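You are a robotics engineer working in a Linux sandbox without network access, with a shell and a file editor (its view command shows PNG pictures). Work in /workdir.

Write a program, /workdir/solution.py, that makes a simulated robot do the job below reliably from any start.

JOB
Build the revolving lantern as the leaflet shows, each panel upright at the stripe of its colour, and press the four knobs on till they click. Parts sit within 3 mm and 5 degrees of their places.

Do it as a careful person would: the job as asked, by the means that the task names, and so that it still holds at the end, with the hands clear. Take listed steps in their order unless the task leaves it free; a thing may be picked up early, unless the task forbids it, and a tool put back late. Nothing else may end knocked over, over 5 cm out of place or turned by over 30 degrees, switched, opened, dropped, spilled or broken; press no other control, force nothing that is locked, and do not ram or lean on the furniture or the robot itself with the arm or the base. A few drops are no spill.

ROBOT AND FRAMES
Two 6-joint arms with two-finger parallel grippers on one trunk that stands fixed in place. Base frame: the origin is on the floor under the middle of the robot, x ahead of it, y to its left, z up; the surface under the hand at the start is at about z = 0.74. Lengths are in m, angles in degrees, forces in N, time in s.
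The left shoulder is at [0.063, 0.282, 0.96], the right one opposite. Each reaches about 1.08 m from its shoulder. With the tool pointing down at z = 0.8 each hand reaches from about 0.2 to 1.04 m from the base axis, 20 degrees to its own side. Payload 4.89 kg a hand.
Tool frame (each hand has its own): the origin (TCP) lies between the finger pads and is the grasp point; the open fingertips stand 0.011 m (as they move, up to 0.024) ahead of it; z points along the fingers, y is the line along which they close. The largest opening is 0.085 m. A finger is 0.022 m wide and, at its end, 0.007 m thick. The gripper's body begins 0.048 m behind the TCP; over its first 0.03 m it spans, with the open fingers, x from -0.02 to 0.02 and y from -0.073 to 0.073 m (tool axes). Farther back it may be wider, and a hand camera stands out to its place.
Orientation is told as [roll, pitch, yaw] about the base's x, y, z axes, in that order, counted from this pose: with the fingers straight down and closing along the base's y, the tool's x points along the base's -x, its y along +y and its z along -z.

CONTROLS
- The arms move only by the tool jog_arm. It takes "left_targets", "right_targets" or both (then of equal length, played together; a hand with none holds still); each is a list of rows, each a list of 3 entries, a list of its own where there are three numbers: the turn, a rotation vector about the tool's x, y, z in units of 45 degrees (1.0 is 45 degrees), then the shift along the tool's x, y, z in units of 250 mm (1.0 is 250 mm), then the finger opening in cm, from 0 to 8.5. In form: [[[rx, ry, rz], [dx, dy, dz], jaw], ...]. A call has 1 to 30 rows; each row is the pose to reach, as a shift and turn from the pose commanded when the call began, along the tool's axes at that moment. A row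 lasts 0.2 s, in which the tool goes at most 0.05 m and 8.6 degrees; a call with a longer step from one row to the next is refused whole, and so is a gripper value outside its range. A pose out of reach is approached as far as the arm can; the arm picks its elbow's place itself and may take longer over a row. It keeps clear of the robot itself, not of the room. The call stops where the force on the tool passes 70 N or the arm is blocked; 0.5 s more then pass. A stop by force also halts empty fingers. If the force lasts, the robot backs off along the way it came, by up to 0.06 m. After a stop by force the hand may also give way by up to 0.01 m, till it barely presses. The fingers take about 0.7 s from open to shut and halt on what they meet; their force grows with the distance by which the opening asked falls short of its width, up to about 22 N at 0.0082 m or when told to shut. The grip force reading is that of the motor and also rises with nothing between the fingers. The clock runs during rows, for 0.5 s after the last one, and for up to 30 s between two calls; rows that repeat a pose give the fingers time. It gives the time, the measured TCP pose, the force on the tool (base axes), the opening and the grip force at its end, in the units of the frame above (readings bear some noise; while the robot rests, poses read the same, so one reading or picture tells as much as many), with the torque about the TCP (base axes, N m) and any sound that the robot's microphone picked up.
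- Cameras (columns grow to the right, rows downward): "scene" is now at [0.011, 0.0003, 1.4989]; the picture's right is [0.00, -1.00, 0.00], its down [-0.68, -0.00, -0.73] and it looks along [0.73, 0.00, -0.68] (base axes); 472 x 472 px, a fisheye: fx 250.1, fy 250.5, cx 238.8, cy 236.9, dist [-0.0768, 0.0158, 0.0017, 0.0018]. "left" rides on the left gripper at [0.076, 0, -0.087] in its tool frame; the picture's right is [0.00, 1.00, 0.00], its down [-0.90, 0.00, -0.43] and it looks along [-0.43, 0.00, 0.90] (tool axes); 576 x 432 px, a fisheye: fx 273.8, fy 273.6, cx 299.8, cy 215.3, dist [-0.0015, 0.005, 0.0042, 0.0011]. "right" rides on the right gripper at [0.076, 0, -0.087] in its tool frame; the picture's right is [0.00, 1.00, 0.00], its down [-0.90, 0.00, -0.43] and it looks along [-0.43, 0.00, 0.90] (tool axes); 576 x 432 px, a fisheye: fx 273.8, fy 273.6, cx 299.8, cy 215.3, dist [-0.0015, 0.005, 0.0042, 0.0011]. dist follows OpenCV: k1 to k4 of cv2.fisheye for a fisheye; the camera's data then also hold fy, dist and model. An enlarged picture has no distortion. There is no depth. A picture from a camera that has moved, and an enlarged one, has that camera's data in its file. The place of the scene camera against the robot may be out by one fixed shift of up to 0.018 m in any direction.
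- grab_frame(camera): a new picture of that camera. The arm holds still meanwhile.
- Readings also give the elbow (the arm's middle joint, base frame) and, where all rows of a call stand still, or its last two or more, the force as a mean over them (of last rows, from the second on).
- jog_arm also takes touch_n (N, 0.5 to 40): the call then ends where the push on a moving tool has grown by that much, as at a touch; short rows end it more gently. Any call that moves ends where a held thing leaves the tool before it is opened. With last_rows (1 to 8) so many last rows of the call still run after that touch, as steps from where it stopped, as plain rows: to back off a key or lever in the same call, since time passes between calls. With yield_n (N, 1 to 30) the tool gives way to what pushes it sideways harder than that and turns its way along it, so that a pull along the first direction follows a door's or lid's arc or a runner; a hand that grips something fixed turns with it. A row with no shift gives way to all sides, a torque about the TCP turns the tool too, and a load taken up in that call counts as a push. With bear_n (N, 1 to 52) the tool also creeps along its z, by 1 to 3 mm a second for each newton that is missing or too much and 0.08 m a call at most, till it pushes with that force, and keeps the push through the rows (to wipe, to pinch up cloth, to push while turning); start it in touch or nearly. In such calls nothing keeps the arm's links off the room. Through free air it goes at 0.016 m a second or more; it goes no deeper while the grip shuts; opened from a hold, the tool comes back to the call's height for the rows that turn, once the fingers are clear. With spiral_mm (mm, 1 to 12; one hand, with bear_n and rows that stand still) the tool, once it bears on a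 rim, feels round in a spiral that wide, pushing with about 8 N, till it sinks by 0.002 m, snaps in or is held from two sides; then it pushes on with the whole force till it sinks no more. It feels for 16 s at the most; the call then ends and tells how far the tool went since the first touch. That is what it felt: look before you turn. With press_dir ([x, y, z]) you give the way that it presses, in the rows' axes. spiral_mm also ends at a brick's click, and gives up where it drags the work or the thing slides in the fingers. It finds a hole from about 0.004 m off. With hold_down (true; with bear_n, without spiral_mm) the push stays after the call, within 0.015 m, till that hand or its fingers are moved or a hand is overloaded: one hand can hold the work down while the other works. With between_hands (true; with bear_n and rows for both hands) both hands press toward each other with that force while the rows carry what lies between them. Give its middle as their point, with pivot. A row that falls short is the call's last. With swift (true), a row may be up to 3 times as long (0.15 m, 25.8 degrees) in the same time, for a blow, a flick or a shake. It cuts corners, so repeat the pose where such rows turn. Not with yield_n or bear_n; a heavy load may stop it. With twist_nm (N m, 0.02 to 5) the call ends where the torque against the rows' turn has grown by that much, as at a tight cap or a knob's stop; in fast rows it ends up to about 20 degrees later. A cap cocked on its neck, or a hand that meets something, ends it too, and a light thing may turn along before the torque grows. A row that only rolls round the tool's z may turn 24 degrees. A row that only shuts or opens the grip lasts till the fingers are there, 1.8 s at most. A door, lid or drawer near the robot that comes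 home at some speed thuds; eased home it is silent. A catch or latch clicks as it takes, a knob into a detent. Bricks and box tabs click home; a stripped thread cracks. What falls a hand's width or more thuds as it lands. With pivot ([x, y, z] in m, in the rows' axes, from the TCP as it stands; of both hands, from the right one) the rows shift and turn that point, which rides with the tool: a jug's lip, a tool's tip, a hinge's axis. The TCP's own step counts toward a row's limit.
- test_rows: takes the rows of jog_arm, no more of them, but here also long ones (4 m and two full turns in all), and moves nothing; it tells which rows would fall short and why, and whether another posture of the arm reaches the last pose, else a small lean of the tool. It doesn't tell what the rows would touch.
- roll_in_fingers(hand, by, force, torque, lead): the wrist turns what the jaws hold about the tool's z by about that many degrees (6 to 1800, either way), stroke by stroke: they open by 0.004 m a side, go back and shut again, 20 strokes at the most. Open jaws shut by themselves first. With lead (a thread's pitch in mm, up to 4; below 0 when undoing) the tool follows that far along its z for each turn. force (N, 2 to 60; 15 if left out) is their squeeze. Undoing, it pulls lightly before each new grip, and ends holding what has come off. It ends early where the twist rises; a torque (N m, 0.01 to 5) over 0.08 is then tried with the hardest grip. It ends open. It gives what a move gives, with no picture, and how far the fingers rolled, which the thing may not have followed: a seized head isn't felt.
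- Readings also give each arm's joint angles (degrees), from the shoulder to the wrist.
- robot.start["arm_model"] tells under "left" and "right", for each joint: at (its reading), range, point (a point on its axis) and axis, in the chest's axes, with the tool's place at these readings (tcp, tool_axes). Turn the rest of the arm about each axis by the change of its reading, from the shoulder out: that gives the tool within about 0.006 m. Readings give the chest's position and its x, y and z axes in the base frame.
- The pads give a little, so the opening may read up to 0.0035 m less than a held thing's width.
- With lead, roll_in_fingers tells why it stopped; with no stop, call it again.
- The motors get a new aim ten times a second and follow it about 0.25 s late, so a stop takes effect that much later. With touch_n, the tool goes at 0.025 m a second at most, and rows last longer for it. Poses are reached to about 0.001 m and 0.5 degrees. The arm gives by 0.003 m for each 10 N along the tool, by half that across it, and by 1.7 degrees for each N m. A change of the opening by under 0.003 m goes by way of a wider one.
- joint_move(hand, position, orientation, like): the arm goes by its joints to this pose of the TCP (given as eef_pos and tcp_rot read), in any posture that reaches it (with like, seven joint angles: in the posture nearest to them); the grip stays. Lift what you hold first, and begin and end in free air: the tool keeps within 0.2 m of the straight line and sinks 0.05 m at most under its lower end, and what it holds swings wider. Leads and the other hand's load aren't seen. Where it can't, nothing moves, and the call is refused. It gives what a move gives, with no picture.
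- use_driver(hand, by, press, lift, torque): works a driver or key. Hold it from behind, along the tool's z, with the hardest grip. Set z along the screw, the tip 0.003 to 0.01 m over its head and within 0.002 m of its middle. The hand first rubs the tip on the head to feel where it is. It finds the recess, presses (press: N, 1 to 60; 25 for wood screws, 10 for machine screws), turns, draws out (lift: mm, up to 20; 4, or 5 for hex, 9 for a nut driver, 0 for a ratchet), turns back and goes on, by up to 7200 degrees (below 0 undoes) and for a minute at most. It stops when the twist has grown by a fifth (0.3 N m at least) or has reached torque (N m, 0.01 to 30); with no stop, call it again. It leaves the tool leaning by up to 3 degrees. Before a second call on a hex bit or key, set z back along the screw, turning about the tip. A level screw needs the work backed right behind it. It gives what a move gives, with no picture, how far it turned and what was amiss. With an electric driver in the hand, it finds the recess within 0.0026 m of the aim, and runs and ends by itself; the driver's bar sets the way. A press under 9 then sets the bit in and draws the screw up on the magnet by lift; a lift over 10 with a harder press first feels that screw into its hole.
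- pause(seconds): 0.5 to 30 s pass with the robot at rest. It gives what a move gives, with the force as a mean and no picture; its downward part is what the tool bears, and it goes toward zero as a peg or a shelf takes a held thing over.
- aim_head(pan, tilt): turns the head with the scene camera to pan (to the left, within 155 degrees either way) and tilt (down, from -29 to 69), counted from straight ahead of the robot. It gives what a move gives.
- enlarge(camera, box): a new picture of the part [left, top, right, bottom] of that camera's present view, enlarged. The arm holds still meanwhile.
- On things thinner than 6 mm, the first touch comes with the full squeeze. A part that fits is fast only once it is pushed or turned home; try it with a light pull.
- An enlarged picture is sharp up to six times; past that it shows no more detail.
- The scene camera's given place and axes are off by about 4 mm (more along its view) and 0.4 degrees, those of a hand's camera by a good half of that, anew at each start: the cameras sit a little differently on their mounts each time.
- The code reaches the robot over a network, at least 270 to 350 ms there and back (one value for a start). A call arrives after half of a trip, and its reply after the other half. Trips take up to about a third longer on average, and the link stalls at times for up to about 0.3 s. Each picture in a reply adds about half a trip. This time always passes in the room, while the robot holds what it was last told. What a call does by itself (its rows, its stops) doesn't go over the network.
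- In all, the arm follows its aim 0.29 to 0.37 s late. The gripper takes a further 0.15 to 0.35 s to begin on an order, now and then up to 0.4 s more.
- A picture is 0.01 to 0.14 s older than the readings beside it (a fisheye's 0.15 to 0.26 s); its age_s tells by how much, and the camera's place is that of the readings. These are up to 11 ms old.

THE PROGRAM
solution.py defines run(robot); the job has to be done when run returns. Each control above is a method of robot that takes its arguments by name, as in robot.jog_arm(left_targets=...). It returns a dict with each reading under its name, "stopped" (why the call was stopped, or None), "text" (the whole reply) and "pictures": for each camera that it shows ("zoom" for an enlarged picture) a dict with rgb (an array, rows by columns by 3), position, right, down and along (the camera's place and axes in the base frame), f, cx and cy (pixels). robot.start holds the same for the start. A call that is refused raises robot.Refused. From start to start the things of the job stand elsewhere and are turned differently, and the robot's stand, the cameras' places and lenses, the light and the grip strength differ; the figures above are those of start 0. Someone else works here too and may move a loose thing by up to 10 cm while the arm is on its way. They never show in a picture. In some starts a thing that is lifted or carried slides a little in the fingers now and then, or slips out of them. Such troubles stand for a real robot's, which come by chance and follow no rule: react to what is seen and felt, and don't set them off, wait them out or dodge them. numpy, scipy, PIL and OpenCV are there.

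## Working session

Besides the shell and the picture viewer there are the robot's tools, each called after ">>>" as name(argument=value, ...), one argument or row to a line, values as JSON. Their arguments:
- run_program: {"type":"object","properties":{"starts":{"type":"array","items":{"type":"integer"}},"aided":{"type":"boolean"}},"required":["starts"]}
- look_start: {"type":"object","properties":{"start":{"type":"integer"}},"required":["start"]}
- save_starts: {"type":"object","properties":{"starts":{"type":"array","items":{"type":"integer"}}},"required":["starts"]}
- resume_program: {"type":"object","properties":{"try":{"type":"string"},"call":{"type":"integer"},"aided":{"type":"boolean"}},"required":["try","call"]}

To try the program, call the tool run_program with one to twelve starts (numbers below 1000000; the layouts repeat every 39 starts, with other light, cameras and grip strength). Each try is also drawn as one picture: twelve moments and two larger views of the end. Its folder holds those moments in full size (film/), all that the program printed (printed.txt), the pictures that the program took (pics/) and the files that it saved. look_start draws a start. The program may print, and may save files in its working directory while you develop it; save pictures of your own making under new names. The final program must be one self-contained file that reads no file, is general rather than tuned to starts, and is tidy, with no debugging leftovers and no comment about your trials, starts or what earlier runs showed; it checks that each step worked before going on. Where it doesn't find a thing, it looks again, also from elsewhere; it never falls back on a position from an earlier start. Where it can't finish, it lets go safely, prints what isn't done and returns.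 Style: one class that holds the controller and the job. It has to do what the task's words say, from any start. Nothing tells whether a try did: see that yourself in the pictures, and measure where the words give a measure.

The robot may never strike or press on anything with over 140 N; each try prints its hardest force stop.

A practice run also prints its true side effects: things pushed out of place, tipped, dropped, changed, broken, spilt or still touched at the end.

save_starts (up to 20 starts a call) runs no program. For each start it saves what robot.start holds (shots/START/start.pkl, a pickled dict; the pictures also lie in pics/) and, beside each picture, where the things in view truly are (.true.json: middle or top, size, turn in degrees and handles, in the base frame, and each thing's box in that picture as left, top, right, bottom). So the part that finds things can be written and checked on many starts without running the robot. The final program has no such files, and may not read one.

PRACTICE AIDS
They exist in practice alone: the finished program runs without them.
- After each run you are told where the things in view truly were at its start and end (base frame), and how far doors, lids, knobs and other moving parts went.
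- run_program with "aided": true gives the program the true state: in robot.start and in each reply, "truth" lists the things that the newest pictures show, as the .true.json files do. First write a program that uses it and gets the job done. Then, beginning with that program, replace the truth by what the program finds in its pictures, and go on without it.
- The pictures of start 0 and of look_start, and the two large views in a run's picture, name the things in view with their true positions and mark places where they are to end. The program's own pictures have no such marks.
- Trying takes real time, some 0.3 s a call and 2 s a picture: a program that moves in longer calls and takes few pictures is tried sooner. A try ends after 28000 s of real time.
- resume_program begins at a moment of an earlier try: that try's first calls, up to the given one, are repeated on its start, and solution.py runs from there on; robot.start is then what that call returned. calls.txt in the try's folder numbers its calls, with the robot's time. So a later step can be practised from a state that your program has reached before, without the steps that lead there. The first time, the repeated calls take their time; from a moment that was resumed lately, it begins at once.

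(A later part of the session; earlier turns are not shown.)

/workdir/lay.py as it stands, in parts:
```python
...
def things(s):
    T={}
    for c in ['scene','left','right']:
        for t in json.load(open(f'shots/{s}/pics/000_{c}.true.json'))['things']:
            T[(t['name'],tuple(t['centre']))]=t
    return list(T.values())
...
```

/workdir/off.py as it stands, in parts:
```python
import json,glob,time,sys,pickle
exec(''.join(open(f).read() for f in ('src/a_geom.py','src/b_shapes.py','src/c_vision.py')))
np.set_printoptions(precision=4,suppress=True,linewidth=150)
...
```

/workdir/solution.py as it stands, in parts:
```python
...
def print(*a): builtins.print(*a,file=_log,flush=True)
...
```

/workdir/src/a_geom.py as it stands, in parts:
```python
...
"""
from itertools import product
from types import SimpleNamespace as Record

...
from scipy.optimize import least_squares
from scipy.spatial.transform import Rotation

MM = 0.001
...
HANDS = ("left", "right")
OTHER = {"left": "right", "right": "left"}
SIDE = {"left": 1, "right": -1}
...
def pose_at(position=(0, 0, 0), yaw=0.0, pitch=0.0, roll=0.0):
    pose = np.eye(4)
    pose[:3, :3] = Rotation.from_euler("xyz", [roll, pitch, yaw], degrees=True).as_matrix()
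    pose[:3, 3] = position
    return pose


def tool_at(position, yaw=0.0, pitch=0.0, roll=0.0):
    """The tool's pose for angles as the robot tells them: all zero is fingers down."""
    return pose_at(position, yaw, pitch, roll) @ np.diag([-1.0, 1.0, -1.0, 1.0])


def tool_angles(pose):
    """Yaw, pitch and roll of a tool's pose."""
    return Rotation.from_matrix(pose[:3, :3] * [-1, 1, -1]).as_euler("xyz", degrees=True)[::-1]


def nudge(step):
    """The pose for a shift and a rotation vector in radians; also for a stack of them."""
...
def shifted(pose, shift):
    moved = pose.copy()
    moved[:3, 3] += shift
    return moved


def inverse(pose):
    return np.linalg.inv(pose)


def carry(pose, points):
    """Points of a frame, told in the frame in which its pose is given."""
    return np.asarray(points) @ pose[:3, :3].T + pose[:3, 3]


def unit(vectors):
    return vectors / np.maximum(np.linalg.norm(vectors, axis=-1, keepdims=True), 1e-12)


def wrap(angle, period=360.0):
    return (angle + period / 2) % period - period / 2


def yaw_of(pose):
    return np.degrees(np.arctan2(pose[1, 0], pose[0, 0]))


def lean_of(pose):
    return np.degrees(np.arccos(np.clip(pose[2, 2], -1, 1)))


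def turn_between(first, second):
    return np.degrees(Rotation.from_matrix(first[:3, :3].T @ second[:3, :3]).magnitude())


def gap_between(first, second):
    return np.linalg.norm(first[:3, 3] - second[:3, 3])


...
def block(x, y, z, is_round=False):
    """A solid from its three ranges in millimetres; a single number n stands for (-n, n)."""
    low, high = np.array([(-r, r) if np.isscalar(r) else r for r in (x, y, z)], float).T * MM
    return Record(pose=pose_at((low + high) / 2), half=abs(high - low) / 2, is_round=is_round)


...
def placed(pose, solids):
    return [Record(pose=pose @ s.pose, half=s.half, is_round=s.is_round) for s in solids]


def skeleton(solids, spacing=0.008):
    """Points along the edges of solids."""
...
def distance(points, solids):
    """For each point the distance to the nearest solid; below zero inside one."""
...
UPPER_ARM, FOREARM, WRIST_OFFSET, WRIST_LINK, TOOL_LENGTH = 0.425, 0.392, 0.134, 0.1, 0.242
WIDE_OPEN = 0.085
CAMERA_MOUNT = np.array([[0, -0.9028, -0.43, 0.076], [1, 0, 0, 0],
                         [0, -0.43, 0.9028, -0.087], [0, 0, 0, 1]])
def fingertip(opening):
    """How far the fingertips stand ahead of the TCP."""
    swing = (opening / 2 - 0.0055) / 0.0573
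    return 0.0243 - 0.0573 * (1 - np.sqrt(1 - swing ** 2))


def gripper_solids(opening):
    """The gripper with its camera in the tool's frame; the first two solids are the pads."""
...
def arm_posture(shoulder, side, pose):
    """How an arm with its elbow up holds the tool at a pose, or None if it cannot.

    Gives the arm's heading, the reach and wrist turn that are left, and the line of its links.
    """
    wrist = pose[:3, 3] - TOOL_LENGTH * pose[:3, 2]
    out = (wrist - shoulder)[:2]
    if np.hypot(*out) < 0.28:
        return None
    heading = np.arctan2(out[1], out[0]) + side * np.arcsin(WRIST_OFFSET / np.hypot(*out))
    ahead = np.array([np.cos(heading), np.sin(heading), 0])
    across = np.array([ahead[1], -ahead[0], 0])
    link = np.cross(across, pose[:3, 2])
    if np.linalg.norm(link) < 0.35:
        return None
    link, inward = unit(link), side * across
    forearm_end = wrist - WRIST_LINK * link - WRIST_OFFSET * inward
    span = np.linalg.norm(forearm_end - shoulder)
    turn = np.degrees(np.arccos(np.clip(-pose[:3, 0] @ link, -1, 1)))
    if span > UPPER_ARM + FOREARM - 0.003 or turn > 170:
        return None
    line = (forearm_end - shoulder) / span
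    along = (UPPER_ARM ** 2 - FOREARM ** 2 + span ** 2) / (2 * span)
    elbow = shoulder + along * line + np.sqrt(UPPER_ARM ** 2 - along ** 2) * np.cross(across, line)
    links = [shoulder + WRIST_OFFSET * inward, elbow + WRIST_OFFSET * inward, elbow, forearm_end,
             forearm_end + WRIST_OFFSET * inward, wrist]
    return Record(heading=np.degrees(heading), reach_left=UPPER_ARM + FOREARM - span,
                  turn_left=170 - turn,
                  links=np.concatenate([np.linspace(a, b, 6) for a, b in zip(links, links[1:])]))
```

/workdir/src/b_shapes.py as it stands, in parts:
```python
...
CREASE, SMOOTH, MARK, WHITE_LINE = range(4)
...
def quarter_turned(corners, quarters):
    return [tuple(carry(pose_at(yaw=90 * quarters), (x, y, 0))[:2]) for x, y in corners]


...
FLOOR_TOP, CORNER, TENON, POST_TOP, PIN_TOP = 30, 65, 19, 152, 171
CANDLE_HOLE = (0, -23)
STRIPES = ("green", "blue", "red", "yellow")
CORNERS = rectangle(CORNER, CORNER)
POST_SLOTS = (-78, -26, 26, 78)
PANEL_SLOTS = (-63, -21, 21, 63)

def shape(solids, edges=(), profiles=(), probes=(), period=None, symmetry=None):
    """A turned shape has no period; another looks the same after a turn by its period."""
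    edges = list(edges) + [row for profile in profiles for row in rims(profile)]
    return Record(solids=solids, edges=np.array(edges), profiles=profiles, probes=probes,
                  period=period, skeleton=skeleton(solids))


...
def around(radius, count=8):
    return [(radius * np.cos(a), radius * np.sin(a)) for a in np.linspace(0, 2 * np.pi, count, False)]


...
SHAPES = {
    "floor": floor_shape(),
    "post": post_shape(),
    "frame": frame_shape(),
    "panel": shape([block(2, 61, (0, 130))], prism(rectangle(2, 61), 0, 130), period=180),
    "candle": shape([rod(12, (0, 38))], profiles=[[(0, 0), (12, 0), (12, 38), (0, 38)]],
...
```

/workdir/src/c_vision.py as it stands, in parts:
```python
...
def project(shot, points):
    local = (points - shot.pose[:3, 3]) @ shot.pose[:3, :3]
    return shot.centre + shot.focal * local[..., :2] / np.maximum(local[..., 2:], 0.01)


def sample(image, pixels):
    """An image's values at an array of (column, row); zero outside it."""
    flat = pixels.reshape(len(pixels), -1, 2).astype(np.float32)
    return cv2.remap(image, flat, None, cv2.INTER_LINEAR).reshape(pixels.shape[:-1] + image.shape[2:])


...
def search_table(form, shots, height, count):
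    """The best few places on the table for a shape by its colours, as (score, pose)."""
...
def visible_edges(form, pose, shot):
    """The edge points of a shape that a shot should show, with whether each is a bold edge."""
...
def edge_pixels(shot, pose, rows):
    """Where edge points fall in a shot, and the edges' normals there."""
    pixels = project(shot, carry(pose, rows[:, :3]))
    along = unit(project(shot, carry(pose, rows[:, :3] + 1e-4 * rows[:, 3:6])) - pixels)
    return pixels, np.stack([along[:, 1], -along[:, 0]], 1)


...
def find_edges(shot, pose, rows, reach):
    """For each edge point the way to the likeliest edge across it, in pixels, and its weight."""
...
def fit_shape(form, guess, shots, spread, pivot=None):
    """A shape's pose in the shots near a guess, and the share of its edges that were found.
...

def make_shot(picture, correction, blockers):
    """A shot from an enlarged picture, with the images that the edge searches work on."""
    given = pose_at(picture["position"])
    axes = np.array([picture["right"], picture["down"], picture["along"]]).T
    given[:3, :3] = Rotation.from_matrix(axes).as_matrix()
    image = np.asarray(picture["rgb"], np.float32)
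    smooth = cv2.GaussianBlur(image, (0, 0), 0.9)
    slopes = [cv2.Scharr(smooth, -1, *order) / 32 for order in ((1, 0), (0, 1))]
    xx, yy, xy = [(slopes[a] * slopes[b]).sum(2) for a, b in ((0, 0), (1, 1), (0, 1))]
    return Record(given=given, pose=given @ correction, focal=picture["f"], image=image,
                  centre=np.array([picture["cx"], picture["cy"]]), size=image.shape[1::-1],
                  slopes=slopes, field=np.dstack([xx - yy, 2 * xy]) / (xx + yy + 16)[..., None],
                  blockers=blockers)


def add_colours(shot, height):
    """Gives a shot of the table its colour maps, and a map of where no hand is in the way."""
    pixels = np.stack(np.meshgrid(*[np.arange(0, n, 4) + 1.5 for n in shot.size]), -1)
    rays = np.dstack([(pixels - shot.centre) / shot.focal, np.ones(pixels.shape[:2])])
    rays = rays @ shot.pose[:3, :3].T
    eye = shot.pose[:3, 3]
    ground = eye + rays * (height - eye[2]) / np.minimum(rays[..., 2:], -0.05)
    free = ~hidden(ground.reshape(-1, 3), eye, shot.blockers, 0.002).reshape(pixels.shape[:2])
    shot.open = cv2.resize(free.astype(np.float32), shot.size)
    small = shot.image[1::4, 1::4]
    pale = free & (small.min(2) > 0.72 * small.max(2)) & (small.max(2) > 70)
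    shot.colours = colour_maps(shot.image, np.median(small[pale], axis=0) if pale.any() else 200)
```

```bash
cd /workdir && python - <<'E'
s=open('src/a_geom.py').read()
s=s.replace('''    Gives the arm's heading, the reach and wrist turn that are left, and the line of its links.''','''    Gives the arm's heading, the wrist's turn, the reach that is left and the line of the links.''')
s=s.replace('''    turn = np.degrees(np.arccos(np.clip(-pose[:3, 0] @ link, -1, 1)))
    if span > UPPER_ARM + FOREARM - 0.003 or turn > 170:''','''    turn = np.degrees(np.arctan2(-pose[:3, 1] @ link, -pose[:3, 0] @ link))
    if span > UPPER_ARM + FOREARM - 0.003 or abs(turn) > 170:''')
s=s.replace('''    return Record(heading=np.degrees(heading), reach_left=UPPER_ARM + FOREARM - span,
                  turn_left=170 - turn,
''','''    return Record(heading=np.degrees(heading), turn=turn, reach_left=UPPER_ARM + FOREARM - span,
''')
s=s.replace('''from itertools import product
''','''from itertools import permutations, product
''').replace('''from scipy.spatial.transform''','''from scipy.sparse.csgraph import dijkstra
from scipy.spatial.transform''')
s=s.replace('''def inverse(pose):''','''def backed(pose, length):
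    """A tool's pose, drawn back along its fingers."""
    return shifted(pose, -length * pose[:3, 2])


def between(first, second, share):
    turn = Rotation.from_matrix(first[:3, :3].T @ second[:3, :3]).as_rotvec()
    return shifted(first @ nudge([0, 0, 0, *share * turn]), share * (second - first)[:3, 3])


def inverse(pose):''')
open('src/a_geom.py','w').write(s)
s=open('src/b_shapes.py').read()
s=s.replace(", period=None, symmetry=None)",", period=None)")
open('src/b_shapes.py','w').write(s)
s=open('src/c_vision.py').read()
s=s.replace('''def make_shot(picture, correction, blockers):
    """A shot from an enlarged picture, with the images that the edge searches work on."""
''','''def make_shot(picture, tool, mount_error, hands):
    """A shot from an enlarged picture, with the images that the edge searches work on."""
''')
s=s.replace('''    return Record(given=given, pose=given @ correction, focal=picture["f"], image=image,
                  centre=np.array([picture["cx"], picture["cy"]]), size=image.shape[1::-1],
                  slopes=slopes, field=np.dstack([xx - yy, 2 * xy]) / (xx + yy + 16)[..., None],
                  blockers=blockers)
''','''    return Record(pose=tool @ mount_error @ inverse(tool) @ given, tool=tool, focal=picture["f"],
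                  centre=np.array([picture["cx"], picture["cy"]]), size=image.shape[1::-1],
                  image=image, slopes=slopes, hands=hands, blockers=hands,
                  field=np.dstack([xx - yy, 2 * xy]) / (xx + yy + 16)[..., None])
''')
s=s.replace("eye, shot.blockers, 0.002)","eye, shot.hands, 0.002)")
s+='''

def solve_mounts(floor, views):
    """The floor's pose and each camera's error on its mount, from (hand, shot) views of the floor.

    Also gives the largest mean misfit of a view's stripes, in pixels.
    """
    marks = []
    for hand, shot in views:
        pose = fit_shape(SHAPES["floor"], floor, [shot], (4, 4, 4, 0.3, 0.3, 1.5)).pose
        rows = visible_edges(SHAPES["floor"], pose, shot)[0]
        rows = rows[rows[:, 12] == WHITE_LINE]
        pixels, normals = edge_pixels(shot, pose, rows)
        offset, weight = find_edges(shot, pose, rows, 1.5)
        marks.append((hand, shot, rows[:, :3], pixels + offset[:, None] * normals,
                      normals * (weight > 0.5)[:, None]))

    def unpack(values):
        errors = CAMERA_MOUNT @ nudge(values[4:].reshape(2, 6)) @ inverse(CAMERA_MOUNT)
        return floor @ nudge([*values[:3], 0, 0, values[3]]), dict(zip(HANDS, errors))

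    def misfits(values):
        pose, errors = unpack(values)
        return [((project(shot, carry(shot.tool @ inverse(shot.tool @ errors[hand]) @ pose, points))
                  - pixels) * normals).sum(1) for hand, shot, points, pixels, normals in marks]

    values = least_squares(lambda v: np.concatenate(misfits(v) + [50 * v]), np.zeros(16)).x
    values = least_squares(lambda v: np.concatenate(misfits(v) + [50 * v]), values,
                           loss="soft_l1", f_scale=0.3).x
    return *unpack(values), max(abs(misfit).mean() for misfit in misfits(values))
'''
open('src/c_vision.py','w').write(s)
E
cat > src/d_parts.py <<'E'


# ------------------------------------------------------------------------------------- handling

TILTS = (0, -10, 10, -18, 18, -25, 25, -30, 30, -35, 35, -42, 42, -50, 50)
ANY_YAW, QUARTERS = range(0, 360, 15), range(0, 360, 90)
STAND_OFF = 0.075
HOVER = 0.022


def handling(width, low, depth, yaws, spots=((0, 0),), margin=10, sunk=0, entry=0):
    """How a part is held and put in; lengths in millimetres.

    The fingers reach down to the height low, and the spot lies the depth behind their tips. The
    part stands so far sunk in its holder, and first meets its place at the entry above its seat.
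    """
    grips = []
    for yaw, tilt, (along, across) in product(yaws, TILTS, spots):
        sine = np.sin(np.radians(tilt))
        tips = tool_at(np.array([along - depth * sine, across, low + 11 * abs(sine)]) * MM, 0, tilt)
        grips.append(Record(pose=pose_at(yaw=yaw) @ backed(tips, fingertip(width * MM)),
                            yaw=yaw, tilt=tilt, style=(tilt, along, across)))
    return Record(grips=grips, width=width * MM, opening=(width + 2 * margin) * MM,
                  sunk=sunk * MM, entry=entry * MM)


HANDLING = {
    "candle": handling(24, 19, 10, ANY_YAW, entry=12),
    "drum": handling(14, 72, 8, ANY_YAW, entry=85),
    "post": handling(18, 116, 17, QUARTERS, margin=7, sunk=TENON, entry=TENON),
    "panel": handling(4, 100, 15, (90, 270), ((0, 0), (-15, 0), (15, 0)), margin=7, sunk=18,
                      entry=POST_TOP - TENON),
    "frame": handling(28, 1.5, 0, QUARTERS, ((0, -CORNER), (0, CORNER)), entry=PIN_TOP - POST_TOP),
    "knob": handling(19, 2.5, 8, ANY_YAW, entry=10),
    "floor": handling(3.2, FLOOR_TOP + 4, 10, ANY_YAW),
}
SHOVING = {kind: handling(60, 8, 0, (0,), ((-half - 25, 0),), margin=0)
           for kind, half in (("floor", 90), ("rack", 85))}


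def lantern_place(title, kind, spot, height, yaw=0, posts=(), colour=None):
    """A part's seat in the floor's frame, with the corners whose posts guide it."""
    return Record(title=title, kind=kind, seat=pose_at(np.array([*spot, height]) * MM, yaw),
                  posts=posts, colour=colour)


CORNER_NAMES = ("red-yellow", "yellow-green", "green-blue", "blue-red")
FRAME_SEAT = FLOOR_TOP - TENON + POST_TOP
POST_PLACES = [lantern_place(f"{name} post", "post", CORNERS[k], FLOOR_TOP - TENON, 90 * k)
               for k, name in enumerate(CORNER_NAMES)]
PANEL_PLACES = [lantern_place(f"{colour} panel", "panel", quarter_turned([(CORNER, 0)], k)[0],
                              FLOOR_TOP, 90 * k, ((k + 1) % 4, (k + 2) % 4), colour)
                for k, colour in enumerate(STRIPES)]
KNOB_PLACES = [lantern_place(f"{name} knob", "knob", CORNERS[k], FRAME_SEAT + 9, posts=(k,))
               for k, name in enumerate(CORNER_NAMES)]
LEAFLET_STEPS = [lantern_place("candle", "candle", CANDLE_HOLE, FLOOR_TOP - 12),
                 lantern_place("drum", "drum", (0, 0), 52),
                 *[POST_PLACES[k] for k in (2, 1, 3, 0)],
                 *[PANEL_PLACES[k] for k in (1, 0, 3, 2)],
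                 lantern_place("frame", "frame", (0, 0), FRAME_SEAT, posts=range(4)),
                 *[KNOB_PLACES[k] for k in (1, 2, 0, 3)]]

# How far a thing's pose is in doubt (mm along and degrees about its axes) where it stands, when
# it is looked at again, and in the hand (the tool's axes).
STANDING = {"post": (2, 2, 0, 0.5, 0.5, 3), "panel": (1, 2, 0, 0, 2, 1),
            "candle": (4, 4, 0, 0, 0, 0), "drum": (4, 4, 0, 0, 0, 0), "knob": (4, 4, 0, 0, 0, 0),
            "floor": (3, 3, 0, 0, 0, 1.5), "frame": (4, 4, 0, 0, 0, 2),
            "rack": (4, 4, 0, 0, 0, 2), "post block": (4, 4, 0, 0, 0, 2)}
SEATED = (1, 1, 2, 1.5, 1.5, 2)
IN_HAND = (4, 0.4, 4, 0.5, 4, 0.5)
GOOD_MATCH = 0.5

# Sideways tries, in millimetres, for a part that lands on the rim of its place.
PECKS = [(0, 0), (0, 0)] + around(0.6, 4) + around(1.1, 7) + around(1.8, 9)
E
cat > src/e_builder.py <<'E'


# -------------------------------------------------------------------------------------- builder

class LanternBuilder:
    """The controller and the job. A step that goes wrong raises RuntimeError."""

    def __init__(self, robot):
        self.robot = robot
        self.readings = start = dict(robot.start)
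        self.lens = start["pictures"]
        self.shoulder = {hand: start["chest position"] + np.dot(
            start["arm_model"][hand]["point"][0], start["chest axes"]) for hand in HANDS}
        self.aim = {hand: self.tool(hand) for hand in HANDS}
        self.jaw = dict.fromkeys(HANDS, WIDE_OPEN)
        self.mount_error = dict.fromkeys(HANDS, np.eye(4))
        self.load = dict.fromkeys(HANDS)
        self.table = 0.74
        self.fixtures = placed(pose_at(self.table * Z), [block((550, 1300), 800, (0, 190))])
        self.things = {}
        self.built = {}
        self.homes = {}
        for kind in ("floor", "post block", "rack", "frame", "drum", "candle"):
            self.add_thing(kind, kind)
        for k in range(4):
            self.add_thing(f"knob {k}", "knob")
            self.add_thing(f"post {k}", "post", "post block", (0, POST_SLOTS[k], 11), -90)
            self.add_thing(f"panel {k}", "panel", "rack", (PANEL_SLOTS[k], 0, 8))

    # ---------------------------------------------------------------------------- what is where

    def add_thing(self, name, kind, holder=None, position=(0, 0, 0), yaw=0):
        self.things[name] = Record(kind=kind, pose=pose_at(np.array(position) * MM, yaw),
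                                   holder=holder, colour=None)

    def contents(self, holder):
        return [name for name, thing in self.things.items() if thing.holder == holder]

    def relocate(self, name, pose):
        """Notes a thing's new pose; what stands in it goes along."""
        change = pose @ inverse(self.things[name].pose)
        for other in [name, *self.contents(name)]:
            self.things[other].pose = change @ self.things[other].pose

    def solids(self, names):
        return [solid for name in names for solid in
                placed(self.things[name].pose, SHAPES[self.things[name].kind].solids)]

    def outline(self, names):
        return np.concatenate([carry(self.things[name].pose, SHAPES[self.things[name].kind].skeleton)
                               for name in names])

    def obstacles(self, left_out=(), extra=()):
        names = [name for name in self.things if name not in left_out]
        table = placed(pose_at(self.table * Z), [block((500, 1400), 900, (-50, 0))])
        return Record(solids=self.solids(names) + self.fixtures + table + list(extra),
                      points=self.outline(names))

    def seat(self, place):
        """Where a part belongs, given how the floor and the posts that guide it stand."""
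        floor = self.things["floor"].pose
        if not place.posts:
            return floor @ place.seat
        top = POST_TOP * MM * Z
        drawn = np.array([carry(floor @ POST_PLACES[k].seat, top) for k in place.posts])
        real = np.array([carry(self.things[name].pose, top) for name in self.guides(place)])
        arms = drawn - drawn.mean(0)
        turn = np.cross(arms, real - drawn)[:, 2].sum() / ((arms ** 2).sum() + 1e-9)
        return shifted(floor @ place.seat @ pose_at(yaw=np.degrees(turn)),
                       (real - drawn).mean(0) * (1, 1, 0))

    def guides(self, place):
        return [self.built[POST_PLACES[k].title] for k in place.posts]

    # ------------------------------------------------------------------------------------ moving

    def tool(self, hand):
        return tool_at(self.readings[f"{hand}_eef_pos"], *self.readings[f"{hand}_tcp_rot"][::-1])

    def gap(self, hand):
        return float(np.clip(self.readings[f"{hand}_finger_gap"], 0, WIDE_OPEN))

    def posture(self, hand, pose):
        return arm_posture(self.shoulder[hand], SIDE[hand], pose)

    def take_readings(self, reply):
        self.readings.update(reply)
        for hand, load in self.load.items():
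            if load:
                self.things[load.name].pose = self.tool(hand) @ load.in_hand

    def jog(self, hand, poses, **options):
        """Takes a tool through poses, one a row; tells whether it was stopped on the way."""
        for first in range(0, len(poses), 30):
            chunk = poses[first:first + 30]
            rows = [[(Rotation.from_matrix(step[:3, :3]).as_rotvec(degrees=True) / 45).tolist(),
                     (step[:3, 3] / 0.25).tolist(), self.jaw[hand] * 100]
                    for step in inverse(self.aim[hand]) @ np.array(chunk)]
            self.take_readings(self.robot.jog_arm(**{f"{hand}_targets": rows}, **options))
            tool, stopped = self.tool(hand), bool(self.readings["stopped"])
            strayed = gap_between(chunk[-1], tool) > 0.005 or turn_between(chunk[-1], tool) > 2
            self.aim[hand] = between(chunk[-1], tool, 1 if stopped or strayed else 0.4)
            self.check_load(hand)
            if stopped:
                return True
        return False

    def check_load(self, hand):
        load = self.load[hand]
        if load and self.gap(hand) < 0.4 * load.width:
            self.load[hand] = None
            raise RuntimeError(f"{load.name} slipped out of the fingers")

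    def glide(self, hand, goal, way=None):
        """Goes through free air, straight or along the way that a function of 0 to 1 gives."""
        start = self.aim[hand]
        way = way or (lambda share: between(start, goal, share))
        turn = sum(turn_between(way(share), way(share + 0.25)) for share in (0, 0.25, 0.5, 0.75))
        count = int(np.ceil(max(gap_between(start, goal) / 0.025, turn / 4.5))) + 1
        shares = (1 - np.cos(np.linspace(0, np.pi, count + 1)[1:])) / 2
        if self.jog(hand, [way(share) for share in shares] + [goal]):
            raise RuntimeError(f"the {hand} arm was stopped: {self.readings['stopped']}")

    def feel(self, hand, goal, force, pace=0.004):
        """Goes straight toward a pose by the pace a row; tells whether it touched on the way."""
        start = self.aim[hand]
        shares = np.linspace(0, 1, int(gap_between(start, goal) / pace) + 2)[1:]
        return self.jog(hand, [between(start, goal, share) for share in shares], touch_n=force)

    def settle(self, hand, goal, point):
        """Brings a point that rides with the tool as exactly over its goal as the arm can."""
        for _ in range(4):
            self.glide(hand, goal)
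            if np.linalg.norm((carry(self.tool(hand), point) - carry(goal, point))[:2]) < 0.0004:
                return

    def set_jaw(self, hand, opening):
        self.jaw[hand] = min(opening, WIDE_OPEN)
        self.jog(hand, [self.aim[hand]])

    def body(self, opening, load=None):
        """What moves with a tool, in its frame; the pads' very tips may come close to things."""
        solids = gripper_solids(opening)
        for pad in solids[:2]:
            pad.pose[2, 3] -= 0.004
        if load:
            solids += placed(load.in_hand, SHAPES[self.things[load.name].kind].solids)
        return Record(solids=solids, points=skeleton(solids, 0.012))

    def room(self, hand, pose, body, obstacles):
        """The least distance from an arm to the obstacles; below zero if it cannot be there."""
        arm = self.posture(hand, pose)
        if arm is None:
            return -1.0
        return min(distance(carry(pose, body.points), obstacles.solids).min(),
                   distance(carry(inverse(pose), obstacles.points), body.solids).min(),
                   distance(arm.links[12:], obstacles.solids).min() - LINK_RADIUS)

    def coordinates(self, hand, pose):
        """A tool's position and angles, with the yaw counted the way its wrist has to turn."""
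        angles, arm = tool_angles(pose), self.posture(hand, pose)
        if arm is not None:
            angles[0] = arm.heading + arm.turn + wrap(angles[0] - arm.heading - arm.turn)
        return np.r_[pose[:3, 3], angles]

    def route(self, hand, goal):
        """The stops of a clear way to a pose; it runs above the things wherever the arm can."""
        load, other = self.load[hand], OTHER[hand]
        body = self.body(self.gap(hand), load)
        obstacles = self.obstacles([load.name] if load else [],
                                   placed(self.tool(other), gripper_solids(self.gap(other))))
        ends = np.array([self.coordinates(hand, pose) for pose in (self.aim[hand], goal)])

        def room_at(stop):
            return self.room(hand, tool_at(stop[:3], *stop[3:]), body, obstacles)

        def is_clear(first, second):
            length = np.linalg.norm(second[:3] - first[:3]) + 0.003 * abs(second - first)[3:].sum()
            share = 0
            while share < 1:
                stop = first + share * (second - first)
                room = room_at(stop)
                away = np.linalg.norm(ends[:, :3] - stop[:3], axis=1)
                if room < min(0.018, *(end_rooms - 0.003 + 0.15 * away)):
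                    return False
                share += np.clip(room, 0.006, 0.04) / (length + 1e-6)
            return True

        end_rooms = np.array([room_at(end) for end in ends])
        under = -carry(goal, body.points)[:, 2].min() + goal[2, 3]
        clear_height = self.table + TALLEST + under
        stops = [*ends] + [np.r_[end[0] - back, end[1], height, end[3:]] for end in ends
                           for back in (0, 0.04, 0.1) for height in (end[2], clear_height + 0.025)]
        random = np.random.default_rng(0)
        for _ in range(120):
            stop = ends[0] + np.clip(random.uniform(-0.3, 1.3), 0, 1) * (ends[1] - ends[0])
            stops.append(stop + np.r_[random.uniform((-0.25, -0.2, -0.02), (0.1, 0.2, 0.2)), 0, 0, 0])
        stops = np.array([stop for k, stop in enumerate(stops)
                          if k < 2 or self.posture(hand, tool_at(stop[:3], *stop[3:]))])
        low = np.clip((clear_height + 0.02 - stops[:, 2]) / 0.04, 0, 1)
        steps = stops[:, None] - stops
        costs = (np.linalg.norm(steps[..., :3], axis=2) + 0.05
                 + np.linalg.norm(steps[..., :2], axis=2) * 2 * np.maximum(low[:, None], low))
        cleared = set()
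        for _ in range(400):
            before = dijkstra(costs, indices=1, return_predecessors=True)[1]
            path = [0]
            while path[-1] >= 0 and path[-1] != 1:
                path.append(before[path[-1]])
            if path[-1] < 0:
                break
            for first, second in set(zip(path, path[1:])) - cleared:
                if first > 1 and room_at(stops[first]) < 0.005:
                    costs[first] = costs[:, first] = np.inf
                elif not is_clear(stops[first], stops[second]):
                    costs[first, second] = costs[second, first] = np.inf
                else:
                    cleared.add((first, second))
            if cleared.issuperset(zip(path, path[1:])):
                return stops[path]
        raise RuntimeError(f"there is no clear way for the {hand} hand")

    def travel(self, hand, goal):
        if gap_between(self.aim[hand], goal) < 0.004 and turn_between(self.aim[hand], goal) < 2:
            return
        for stop in self.route(hand, goal)[1:]:
            start = self.coordinates(hand, self.aim[hand])
            start[3] = stop[3] + wrap(start[3] - stop[3]) if abs(stop - start)[3] > 350 else start[3]

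            def way(share, start=start, stop=stop):
                mixed = start + share * (stop - start)
                return tool_at(mixed[:3], *mixed[3:])

            self.glide(hand, way(1), way)

    def station(self, hand):
        """Sends an empty hand to where it is out of the way and sees the lantern from the side."""
        bearing = -SIDE[hand] * 42
        floor = self.things["floor"].pose[:3, 3]
        self.travel(hand, tool_at(floor + carry(pose_at(yaw=bearing), (-0.29, 0, 0.33)), bearing, -35))
        if self.jaw[hand] < WIDE_OPEN:
            self.set_jaw(hand, WIDE_OPEN)

    # ------------------------------------------------------------------------------------ seeing

    def look(self, hands, points=None):
        """Shots from the hands' cameras, enlarged to take in the points, or else wide ones."""
        self.take_readings(self.robot.pause(seconds=0.5))
        shots = []
        for hand in hands:
            lens, tool = self.lens[hand], self.tool(hand)
            size = np.array(lens["rgb"].shape[1::-1])
            corner, side = np.array([lens["cx"] - 165, 0]), 330
            if points is not None:
                rays = unit(carry(inverse(tool @ CAMERA_MOUNT), points))
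                pixels = (lens["cx"], lens["cy"]) + lens["f"] * unit(rays[:, :2]) * np.arccos(rays[:, 2:])
                low, high = np.clip([pixels.min(0) - 12, pixels.max(0) + 12], 0, size)
                side = int(np.clip((high - low).max(), 96, 400))
                corner = np.clip((low + high - side) / 2, 0, size - side)
            box = [int(edge) for edge in (*corner, *corner + side)]
            picture = self.robot.enlarge(camera=hand, box=box)["pictures"]["zoom"]
            solids = (placed(tool, gripper_solids(self.gap(hand))[:-3]) + placed(
                self.tool(OTHER[hand]), gripper_solids(self.gap(OTHER[hand]))))
            shots.append(make_shot(picture, tool, self.mount_error[hand], solids))
        return shots

    def fit(self, name, shots, spread=None, pivot=None):
        """Measures a thing near where it is thought to be."""
        thing = self.things[name]
        others = self.solids(other for other in self.things if other != name)
        for shot in shots:
            shot.blockers = shot.hands + others
        return fit_shape(SHAPES[thing.kind], thing.pose, shots, spread or STANDING[thing.kind], pivot)

    def confirm(self, name, shots, spread=None):
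        """Notes a thing's measured pose if it is about where it is thought to be."""
        fit = self.fit(name, shots, spread)
        if fit.match > GOOD_MATCH:
            self.relocate(name, fit.pose)
        return fit.match > GOOD_MATCH

    def overviews(self, spots):
        """Wide shots of the table, from above each spot and from above its mirror image."""
        shots = []
        for hand in HANDS:
            self.set_jaw(hand, WIDE_OPEN)
            self.park(OTHER[hand])
            for x, y in spots:
                self.travel(hand, tool_at((x, SIDE[hand] * y, self.table + 0.4), 0, -8))
                shots += self.look([hand])
                add_colours(shots[-1], self.table)
        return shots

    def park(self, hand):
        self.travel(hand, tool_at((0.55, SIDE[hand] * 0.42, self.table + 0.36)))

    def search(self, name, shots):
        """Looks for a thing all over the table, first by its colours and then by its edges."""
        kind, last = self.things[name].kind, self.things[name].pose
        others = self.solids(other for other, thing in self.things.items()
                             if name not in (other, thing.holder))
        found = []
        for score, pose in search_table(SHAPES[kind], shots, self.table, 7 if kind == "knob" else 3):
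            if score < 0.3 or distance(pose[None, :3, 3] + 0.005 * Z, others)[0] < 0.003:
                continue
            for yaw in (0, 90) if kind == "rack" else (0,):
                self.relocate(name, pose @ pose_at(yaw=wrap(yaw_of(pose) + yaw, 180) - yaw_of(pose))
                              if yaw else pose)
                fit = self.fit(name, shots)
                self.relocate(name, fit.pose)
                matches = [fit.match] + [self.fit(part, shots).match for part in self.contents(name)]
                if fit.match > GOOD_MATCH:
                    found.append((score * np.mean(matches), fit.pose))
        merit, pose = max(found, key=lambda entry: entry[0], default=(0, last))
        self.relocate(name, pose if merit > 0.35 else last)
        return merit > 0.35

    def survey(self):
        """Finds all things that stand on the table or in a holder; gives those that it cannot."""
        for spots in OVERVIEW_SPOTS:
            shots = self.overviews(spots)
            loose = [name for name, thing in self.things.items() if thing.holder is None]
            missing = [name for name in loose if not self.confirm(name, shots)]
            for name in missing:
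                self.relocate(name, pose_at())
            missing = [name for name in missing if not self.search(name, shots)]
            missing += [name for holder in ("post block", "rack") for name in self.contents(holder)
                        if not self.confirm(name, shots)]
            if "rack" not in missing:
                self.read_colours(shots)
            if not missing:
                break
        return missing

    def read_colours(self, shots):
        """Tells the panels in the rack apart by the colour along their upper edges."""
        names = [name for name in self.contents("rack") if self.things[name].colour is None]
        edge = np.array(list(product((0,), range(-55, 56, 10), (126, 128, 130)))) * MM
        shown = [{colour: sum(sample(shot.open * shot.colours[colour], project(
            shot, carry(self.things[name].pose, edge))).sum() for shot in shots)
                  for colour in STRIPES} for name in names]
        best = max(permutations(STRIPES, len(names)),
                   key=lambda colours: sum(seen[c] for seen, c in zip(shown, colours)))
        for name, colour in zip(names, best):
            self.things[name].colour = colour

    def floor_views(self, hand):
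        """Tool poses from which a camera sees the floor in many ways, for its calibration."""
        middle = carry(self.things["floor"].pose, FLOOR_TOP * MM * Z)
        bearing = np.degrees(np.arctan2(*(middle - self.shoulder[hand])[1::-1]))
        body, obstacles = self.body(WIDE_OPEN), self.obstacles()
        for lean, spin, right, down, least in CALIBRATION_VIEWS:
            axes = tool_at((0, 0, 0), bearing, -lean) @ pose_at(yaw=SIDE[hand] * spin)
            ray = unit(np.array([*np.tan(np.radians([right, down])), 1]))
            for length in np.arange(least, 0.5, 0.02):
                pose = shifted(axes, middle - carry(axes @ CAMERA_MOUNT, length * ray))
                if self.room(hand, pose, body, obstacles) > 0.015:
                    yield pose
                    break

    def calibrate(self):
        """Finds the floor, and on its stripes how each hand's camera sits on its mount."""
        for spots in OVERVIEW_SPOTS:
            score, floor = search_table(SHAPES["floor"], self.overviews(spots[1:]), self.table, 1)[0]
            if score < 0.4:
                continue
            self.relocate("floor", floor)
            views = []
            for hand in HANDS[::-1]:
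                self.park(OTHER[hand])
                for pose in self.floor_views(hand):
                    self.travel(hand, pose)
                    views.append((hand, *self.look([hand], self.outline(["floor"]))))
            floor, errors, misfit = solve_mounts(floor, views)
            if misfit < 0.6:
                self.mount_error, self.table = errors, floor[2, 3]
                self.relocate("floor", floor)
                return
        raise RuntimeError("the lantern's floor was not found")

    # ---------------------------------------------------------------------------------- planning

    def stances(self, hand, kit, pose, rise):
        """The grips in which a hand reaches a part at a pose, and can lift it and draw back."""
        for grip in kit.grips:
            tool = pose @ grip.pose
            poses = (tool, shifted(tool, rise * Z), backed(tool, STAND_OFF))
            arms = [self.posture(hand, poses[1])]
            arms += [self.posture(hand, other) for other in poses[::2]] if arms[0] else []
            if all(arms) and min(arm.reach_left for arm in arms) > 0.008:
                stretch = max(0, 1 - min(arm.reach_left for arm in arms) / 0.04)
                turn = max(abs(arm.turn) for arm in arms)
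                if turn < 164:
                    yield Record(hand=hand, grip=grip, poses=poses, tightness=None, effort=(
                        (grip.tilt / 35) ** 2 + 2 * stretch ** 2 + 0.4 * (turn / 180) ** 2))

    def tightness(self, stance, body, obstacles):
        if stance.tightness is None:
            room = min(self.room(stance.hand, pose, body, obstacles) for pose in stance.poses)
            stance.tightness = 6 * max(0, 1 - room / 0.014) ** 2 if room > 0.0015 else np.inf
        return stance.tightness

    def plan(self, names, seat=None, kit=None):
        """The easiest way to take one of the parts and, if a seat is given, to set it there."""
        kind = self.things[names[0]].kind
        kit, period = kit or HANDLING[kind], SHAPES[kind].period or 1
        offers = []
        for hand in HANDS:
            sets = [] if seat is None else list(self.stances(hand, kit, seat, kit.entry + HOVER))
            for name in names:
                rise = 0 if seat is None else self.lift_out(name)
                for take in self.stances(hand, kit, self.things[name].pose, rise):
                    take.poses = take.poses[::2]
                    offers += [(take.effort + put.effort, name, take, put)
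                               for put in ([take] if seat is None else sets)
                               if put.grip.style == take.grip.style
                               and (put.grip.yaw - take.grip.yaw) % period == 0]
        wide, narrow = self.body(kit.opening), self.body(kit.width + RELEASE)
        obstacles, best, least = self.obstacles(), None, np.inf
        for effort, name, take, put in sorted(offers, key=lambda offer: offer[0]):
            if effort >= least:
                break
            cost = effort + self.tightness(take, wide, obstacles)
            if cost < least and seat is not None:
                cost += self.tightness(put, narrow, self.obstacles([name]) if put.tightness is None else None)
            if cost < least:
                least, best = cost, Record(name=name, hand=take.hand, kit=kit, grip=take.grip.pose,
                                           turn=pose_at(yaw=put.grip.yaw - take.grip.yaw), cost=cost)
        return best

    def lift_out(self, name):
        """How far a part has to rise to come clear of what it stands in."""
        thing = self.things[name]
        kit = HANDLING[thing.kind]
        return (kit.entry if thing.holder == "floor" else kit.sunk) + 0.012

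    # ---------------------------------------------------------------------------------- handling

    def approach(self, plan):
        """Brings the open fingers to a thing, after a last look at it and its holder."""
        hand, thing = plan.hand, self.things[plan.name]
        self.station(OTHER[hand])
        self.travel(hand, backed(thing.pose @ plan.grip, STAND_OFF))
        self.set_jaw(hand, WIDE_OPEN)
        names = [name for name in (thing.holder, plan.name) if name]
        shots = self.look([hand], self.outline(names))
        if not all(self.confirm(name, shots) for name in names):
            raise RuntimeError(f"{plan.name} is not where it was")
        self.set_jaw(hand, plan.kit.opening)
        goal = thing.pose @ plan.grip
        self.glide(hand, backed(goal, STAND_OFF - 0.015))
        if self.feel(hand, goal, 5):
            self.glide(hand, backed(self.aim[hand], STAND_OFF))
            raise RuntimeError(f"something is in the way of {plan.name}")

    def grasp(self, plan):
        self.approach(plan)
        self.settle(plan.hand, self.things[plan.name].pose @ plan.grip, (0, 0, 0))
        self.set_jaw(plan.hand, 0)
        if not 0.4 * plan.kit.width < self.gap(plan.hand) < plan.kit.width + 0.004:
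            self.let_go(plan.hand, plan.kit.opening)
            raise RuntimeError(f"the fingers missed {plan.name}")

    def let_go(self, hand, opening):
        self.load[hand] = None
        self.set_jaw(hand, opening)
        self.feel(hand, backed(self.aim[hand], 0.035), 8)
        self.glide(hand, backed(self.aim[hand], STAND_OFF - 0.035))

    def pick_up(self, plan):
        self.grasp(plan)
        thing, rise = self.things[plan.name], self.lift_out(plan.name)
        self.load[plan.hand] = Record(name=plan.name, in_hand=inverse(plan.grip), width=plan.kit.width)
        thing.holder = None
        self.feel(plan.hand, shifted(self.aim[plan.hand], rise * thing.pose[:3, 2]), 15)

    def measure(self, plan, place):
        """Measures the lantern and the part in the hand; gives the tool's pose for its seat."""
        load = self.load[plan.hand]
        shots = self.look(HANDS, self.outline(["floor", plan.name, *self.guides(place)]))
        self.check_load(plan.hand)
        if not self.confirm("floor", shots):
            raise RuntimeError("the lantern is not where it was")
        for name in self.guides(place):
            self.confirm(name, shots, (0.7, 0.7, 0, 0.3, 0.3, 2))
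        fit = self.fit(plan.name, shots, IN_HAND, self.tool(plan.hand))
        if fit.match > GOOD_MATCH:
            load.in_hand = inverse(self.tool(plan.hand)) @ fit.pose
        return self.seat(place) @ plan.turn @ inverse(load.in_hand)

    def insert(self, plan, place):
        """Lines the held part up over its place, feels it in and lowers it to its seat."""
        hand, entry = plan.hand, plan.kit.entry
        seated = self.seat(place) @ plan.turn @ plan.grip
        self.travel(hand, shifted(seated, (entry + HOVER) * Z))
        self.glide(hand, shifted(self.measure(plan, place), (entry + 0.006) * Z))
        for peck in PECKS:
            seated = shifted(self.measure(plan, place), np.array([*peck, 0]) * MM)
            self.settle(hand, shifted(seated, (entry + 0.003) * Z), self.load[hand].in_hand[:3, 3])
            if not self.feel(hand, shifted(seated, (entry - 0.005) * Z), 2.5, 0.001):
                break
            self.glide(hand, shifted(self.aim[hand], 0.006 * Z))
        else:
            raise RuntimeError(f"{plan.name} does not go into its place")
        for force in (4, 6, 9):
            if self.feel(hand, shifted(seated, 0.003 * Z), force):
                continue
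            self.feel(hand, shifted(seated, -0.02 * Z), 5, 0.001)
            break

    def verify(self, name, place):
        """Whether a part sits in its place."""
        thing = self.things[name]
        shots = self.look(HANDS, self.outline(["floor", name]))
        self.confirm("floor", shots)
        if not self.confirm(name, shots, SEATED):
            return False
        seat = self.seat(place)
        period = SHAPES[thing.kind].period
        twist = wrap(yaw_of(thing.pose) - yaw_of(seat), period) if period else 0
        return gap_between(thing.pose, seat) < 0.0025 and max(lean_of(thing.pose), abs(twist)) < 4

    def mount(self, place):
        names = [name for name, thing in self.things.items() if name not in self.built.values()
                 and (thing.kind, thing.colour) == (place.kind, place.colour)]
        plan = self.plan(names, self.seat(place))
        if plan is None:
            raise RuntimeError(f"no hand can bring the {place.title} to its place")
        self.pick_up(plan)
        self.insert(plan, place)
        self.things[plan.name].holder = "floor"
        self.let_go(plan.hand, plan.kit.width + RELEASE)
        self.set_jaw(plan.hand, WIDE_OPEN)
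        self.verify(plan.name, place)
        self.built[place.title] = plan.name

    def prepare(self):
        self.calibrate()
        self.survey()
        floor = self.things["floor"].pose
        self.fixtures = placed(floor, [block((240, 400), 280, (0, 340))])
        self.homes = {name: self.things[name].pose for name in ("floor", "rack")}
E
python - <<'E'
s=open('/workdir/src/d_parts.py').read()
s=s.replace('''STAND_OFF = 0.075
HOVER = 0.022
''','''STAND_OFF, HOVER, RELEASE = 0.075, 0.022, 0.008
LINK_RADIUS, TALLEST = 0.055, 0.197

# Where the tool stands (x, y) for wide shots of the table, in a first round and in later ones.
OVERVIEW_SPOTS = (((0.76, 0.46), (0.74, 0.12)), ((0.7, 0.6), (0.8, 0.28), (0.64, 0.06)),
                  ((0.84, 0.5), (0.62, 0.32), (0.78, 0.04)))
# The tool's lean and spin, how far right and down the floor lies in the picture, the distance.
CALIBRATION_VIEWS = ((35, 0, 0, 5, 0.42), (12, 0, 0, -18, 0.26), (20, 50, 28, 0, 0.28),
                     (25, 115, 0, 12, 0.26), (25, -60, -28, 5, 0.28), (25, -115, 0, -12, 0.26))
''')
open('/workdir/src/d_parts.py','w').write(s)
E
cat > dev.py <<'E'


# ================================================================ dev harness
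import pickle, base64, time as _t, traceback, zlib
np.set_printoptions(precision=4, suppress=True, linewidth=170)
_log = open('log.txt', 'w')
def log(*a): print(*a, file=_log, flush=True)
class Proxy:
    def __init__(s, robot, n=0): s.r, s.n, s.start, s.Refused, s.time = robot, n, robot.start, robot.Refused, 0
    def __getattr__(s, name):
        def call(**kw):
            r = getattr(s.r, name)(**kw); s.n += 1; s.time = r.get('time', s.time)
            if name == 'jog_arm':
                h = 'left' if 'left_targets' in kw else 'right'
                o = {k: v for k, v in kw.items() if not k.endswith('targets')}
                extra = {k: v for k, v in r.items() if not k.startswith(('left', 'right', 'chest', 'head', 'time', 'text', 'pictures', 'stopped'))}
                log(f"   j{s.n} t{s.time} {h[0]} n{len(kw[h+'_targets'])} {o or ''} p{r[h+'_eef_pos']} r{r[h+'_tcp_rot']} F{r[h+'_ft_force']} T{r[h+'_wrist_torque']} g{r[h+'_finger_gap']}", extra or '', 'STOP ' + r['stopped'][:110] if r['stopped'] else '')
                notes = [l for l in r['text'].split('\n') if not l.startswith(('left_', 'right_', 'chest', 'head', 'time', 'stopped in'))]
                if notes: log('   NOTE', notes)
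            return r
        return call
def overlay(shot, form, pose):
    im = np.ascontiguousarray(shot.image[:, :, ::-1].astype(np.uint8))
    rows, bold = visible_edges(form, pose, shot)
    if len(rows):
        px, _ = edge_pixels(shot, pose, rows); off, w = find_edges(shot, pose, rows, 1.5)
        for p, b, ww in zip(px, bold, w):
            cv2.circle(im, tuple((p * 16).astype(int).tolist()), 16, ((0, 255, 0) if b else (255, 255, 0)) if ww > .15 else ((255, 0, 255) if b else (255, 0, 0)), -1, cv2.LINE_AA, 4)
    return im
def vec(p): return np.r_[p[:3, 3] * 1000, Rotation.from_matrix(p[:3, :3]).as_rotvec(degrees=True)].round(2).tolist()
class Dev(LanternBuilder):
    def state(s): return {k: v for k, v in s.__dict__.items() if k != 'robot'}
    def dump(s, tag):
        st = s.state(); st['readings'] = {k: v for k, v in st['readings'].items() if k != 'pictures'}
        st['lens'] = {h: dict(s.lens[h], rgb=np.zeros((432, 576, 0))) for h in HANDS}
        pickle.dump(st, open(f'{tag}_{s.robot.n:04d}.pkl', 'wb'))
    def look(s, hands, points=None):
        shots = super().look(hands, points)
        for k, (h, sh) in enumerate(zip(hands, shots)): sh.n = s.robot.n - len(hands) + 1 + k; sh.hand = h
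        s.dump('look'); return shots
    def fit(s, name, shots, spread=None, pivot=None):
        t = _t.process_time(); f = super().fit(name, shots, spread, pivot); th = s.things[name]; pv = th.pose if pivot is None else pivot
        log(f"  fit {name} @{shots[0].n} m{f.match:.2f} d{vec(inverse(pv) @ f.pose @ inverse(th.pose) @ pv)} at{f.pose[:3,3]} {_t.process_time()-t:.1f}s")
        if len(shots) <= 2: cv2.imwrite(f"fit_{shots[0].n:04d}_{name.replace(' ', '')}.jpg", np.hstack([overlay(sh, SHAPES[th.kind], f.pose) for sh in shots]), [1, 88])
        return f
    def plan(s, names, seat=None, kit=None):
        t = _t.process_time(); p = super().plan(names, seat, kit)
        log(' plan', names, p and (p.name, p.hand, tool_angles(p.grip).round(), p.grip[:3, 3], round(yaw_of(p.turn)), round(p.cost, 2)), f'{_t.process_time()-t:.1f}s'); return p
    def route(s, hand, goal):
        t = _t.process_time(); r = super().route(hand, goal); log(f'  route {hand} {len(r)-1} legs {_t.process_time()-t:.1f}s'); return r
    def mount(s, place):
        s.dump('state'); log(f'== MOUNT {place.title} call {s.robot.n} t{s.robot.time}'); return super().mount(place)
    def verify(s, name, place):
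        ok = super().verify(name, place); log(' VERIFY', name, ok, vec(inverse(s.seat(place)) @ s.things[name].pose)); return ok
_solve = solve_mounts
def solve_mounts(floor, views):
    r = _solve(floor, views); log('CALIB', vec(r[0]), {h: vec(inverse(CAMERA_MOUNT) @ e @ CAMERA_MOUNT) for h, e in r[1].items()}, r[2], len(views)); return r
def run(robot):
    if RESUME:
        b = Dev.__new__(Dev); b.__dict__.update(pickle.loads(zlib.decompress(base64.b64decode(RESUME[1])))); b.robot = Proxy(robot, RESUME[0])
    else: b = Dev(Proxy(robot))
    try: experiment(b)
    except Exception: log(traceback.format_exc()); print(traceback.format_exc()[-400:])
    b.dump('end')
E
cat > mk.py <<'E'
# usage: mk.py            -> final solution.py
#        mk.py exp.py [state.pkl] -> dev build
import sys,glob,base64,zlib
src=''.join(open(f).read() for f in sorted(glob.glob('src/*.py')))
if len(sys.argv)>1:
    r=None
    if len(sys.argv)>2: r=(int(sys.argv[2][-8:-4]),base64.b64encode(zlib.compress(open(sys.argv[2],'rb').read())).decode())
    src+=open('dev.py').read()+f'RESUME = {r!r}\n'+open(sys.argv[1]).read()
    if r: print('resume at call',r[0])
compile(src,'solution.py','exec'); open('solution.py','w').write(src); print(len(src.split('\n')),'lines')
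E
cat > x1.py <<'E'
def experiment(b):
    if not b.homes: b.prepare()
    for n,t in b.things.items(): log(n,vec(t.pose),t.colour)
    for place in LEAFLET_STEPS[:2]:
        if place.title not in b.built: b.mount(place)
E
python mk.py x1.py; python - <<'E'
import os; os.chdir('/tmp')
exec(open('/workdir/solution.py').read())
sh=np.array([.06,.42,.96])
for y in (0,60,-120): a=arm_posture(sh,1,tool_at((.7,.2,.9),y,0)); print(y,a.heading,a.turn)
E
```

```text
1354 lines
0 -7.550195962481056 7.550195962481056
60 -7.550195962481056 67.55019596248104
-120 -7.550195962481056 -112.44980403751893
```

>>> run_program(
  starts=[0],
)

```text
start 0: the program ran to its end; ended at 383 s after 148 calls; force stops 0; side effects: none; picture: runs/011_start0/film.png
truly, at the start (base frame, m): stub candle middle [0.705, -0.151, 0.759], turned 117.0 degrees; picture drum middle [1.027, 0.469, 0.784], turned 104.0 degrees; grooved post middle [0.799, -0.258, 0.836], turned -105.0 degrees; grooved post middle [0.785, -0.308, 0.836], turned -105.0 degrees; grooved post middle [0.771, -0.358, 0.836], turned -105.0 degrees; grooved post middle [0.757, -0.408, 0.836], turned -105.0 degrees; red blossom panel middle [0.808, 0.167, 0.813], turned -90.0 degrees; yellow butterfly panel middle [0.724, 0.166, 0.813], turned -90.0 degrees; green lotus panel middle [0.85, 0.167, 0.813], turned -90.0 degrees; blue moon panel middle [0.766, 0.167, 0.813], turned -90.0 degrees; top frame middle [0.969, -0.231, 0.744], turned -84.0 degrees; corner knob middle [0.632, 0.235, 0.752], turned 111.0 degrees; corner knob middle [0.683, 0.429, 0.752], turned -81.0 degrees; corner knob middle [0.914, 0.31, 0.752], turned 56.0 degrees; corner knob middle [0.712, 0.293, 0.752], turned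 76.0 degrees; post block middle [0.778, -0.333, 0.755], turned -105.0 degrees
truly, at the end (base frame, m): stub candle middle [0.705, -0.151, 0.759], turned 117.0 degrees; picture drum middle [1.027, 0.469, 0.784], turned 104.0 degrees; grooved post middle [0.799, -0.258, 0.836], turned -105.0 degrees; grooved post middle [0.785, -0.308, 0.836], turned -105.0 degrees; grooved post middle [0.771, -0.358, 0.836], turned -105.0 degrees; grooved post middle [0.757, -0.408, 0.836], turned -105.0 degrees; red blossom panel middle [0.808, 0.167, 0.813], turned -90.0 degrees; yellow butterfly panel middle [0.724, 0.166, 0.813], turned -90.0 degrees; green lotus panel middle [0.85, 0.167, 0.813], turned -90.0 degrees; blue moon panel middle [0.766, 0.167, 0.813], turned -90.0 degrees; top frame middle [0.969, -0.231, 0.744], turned -84.0 degrees; corner knob middle [0.632, 0.235, 0.752], turned 111.0 degrees; corner knob middle [0.683, 0.429, 0.752], turned -81.0 degrees; corner knob middle [0.914, 0.31, 0.752], turned 56.0 degrees; corner knob middle [0.712, 0.293, 0.752], turned 76.0 degrees; lantern floor middle [0.825, -0.02, 0.808], turned -90.0 degrees
un
    try: experiment(b)
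         ~~~~~~~~~~^^^
  File "solution.py", line 1350, in experiment
    if not b.homes: b.prepare()
                    ~~~~~~~~~^^
  File "solution.py", line 1279, in prepare
    self.calibrate()
    ~~~~~~~~~~~~~~^^
  File "solution.py", line 1120, in calibrate
    raise RuntimeError("the lantern's floor was not found")
RuntimeError: the lantern's floor was not found
```

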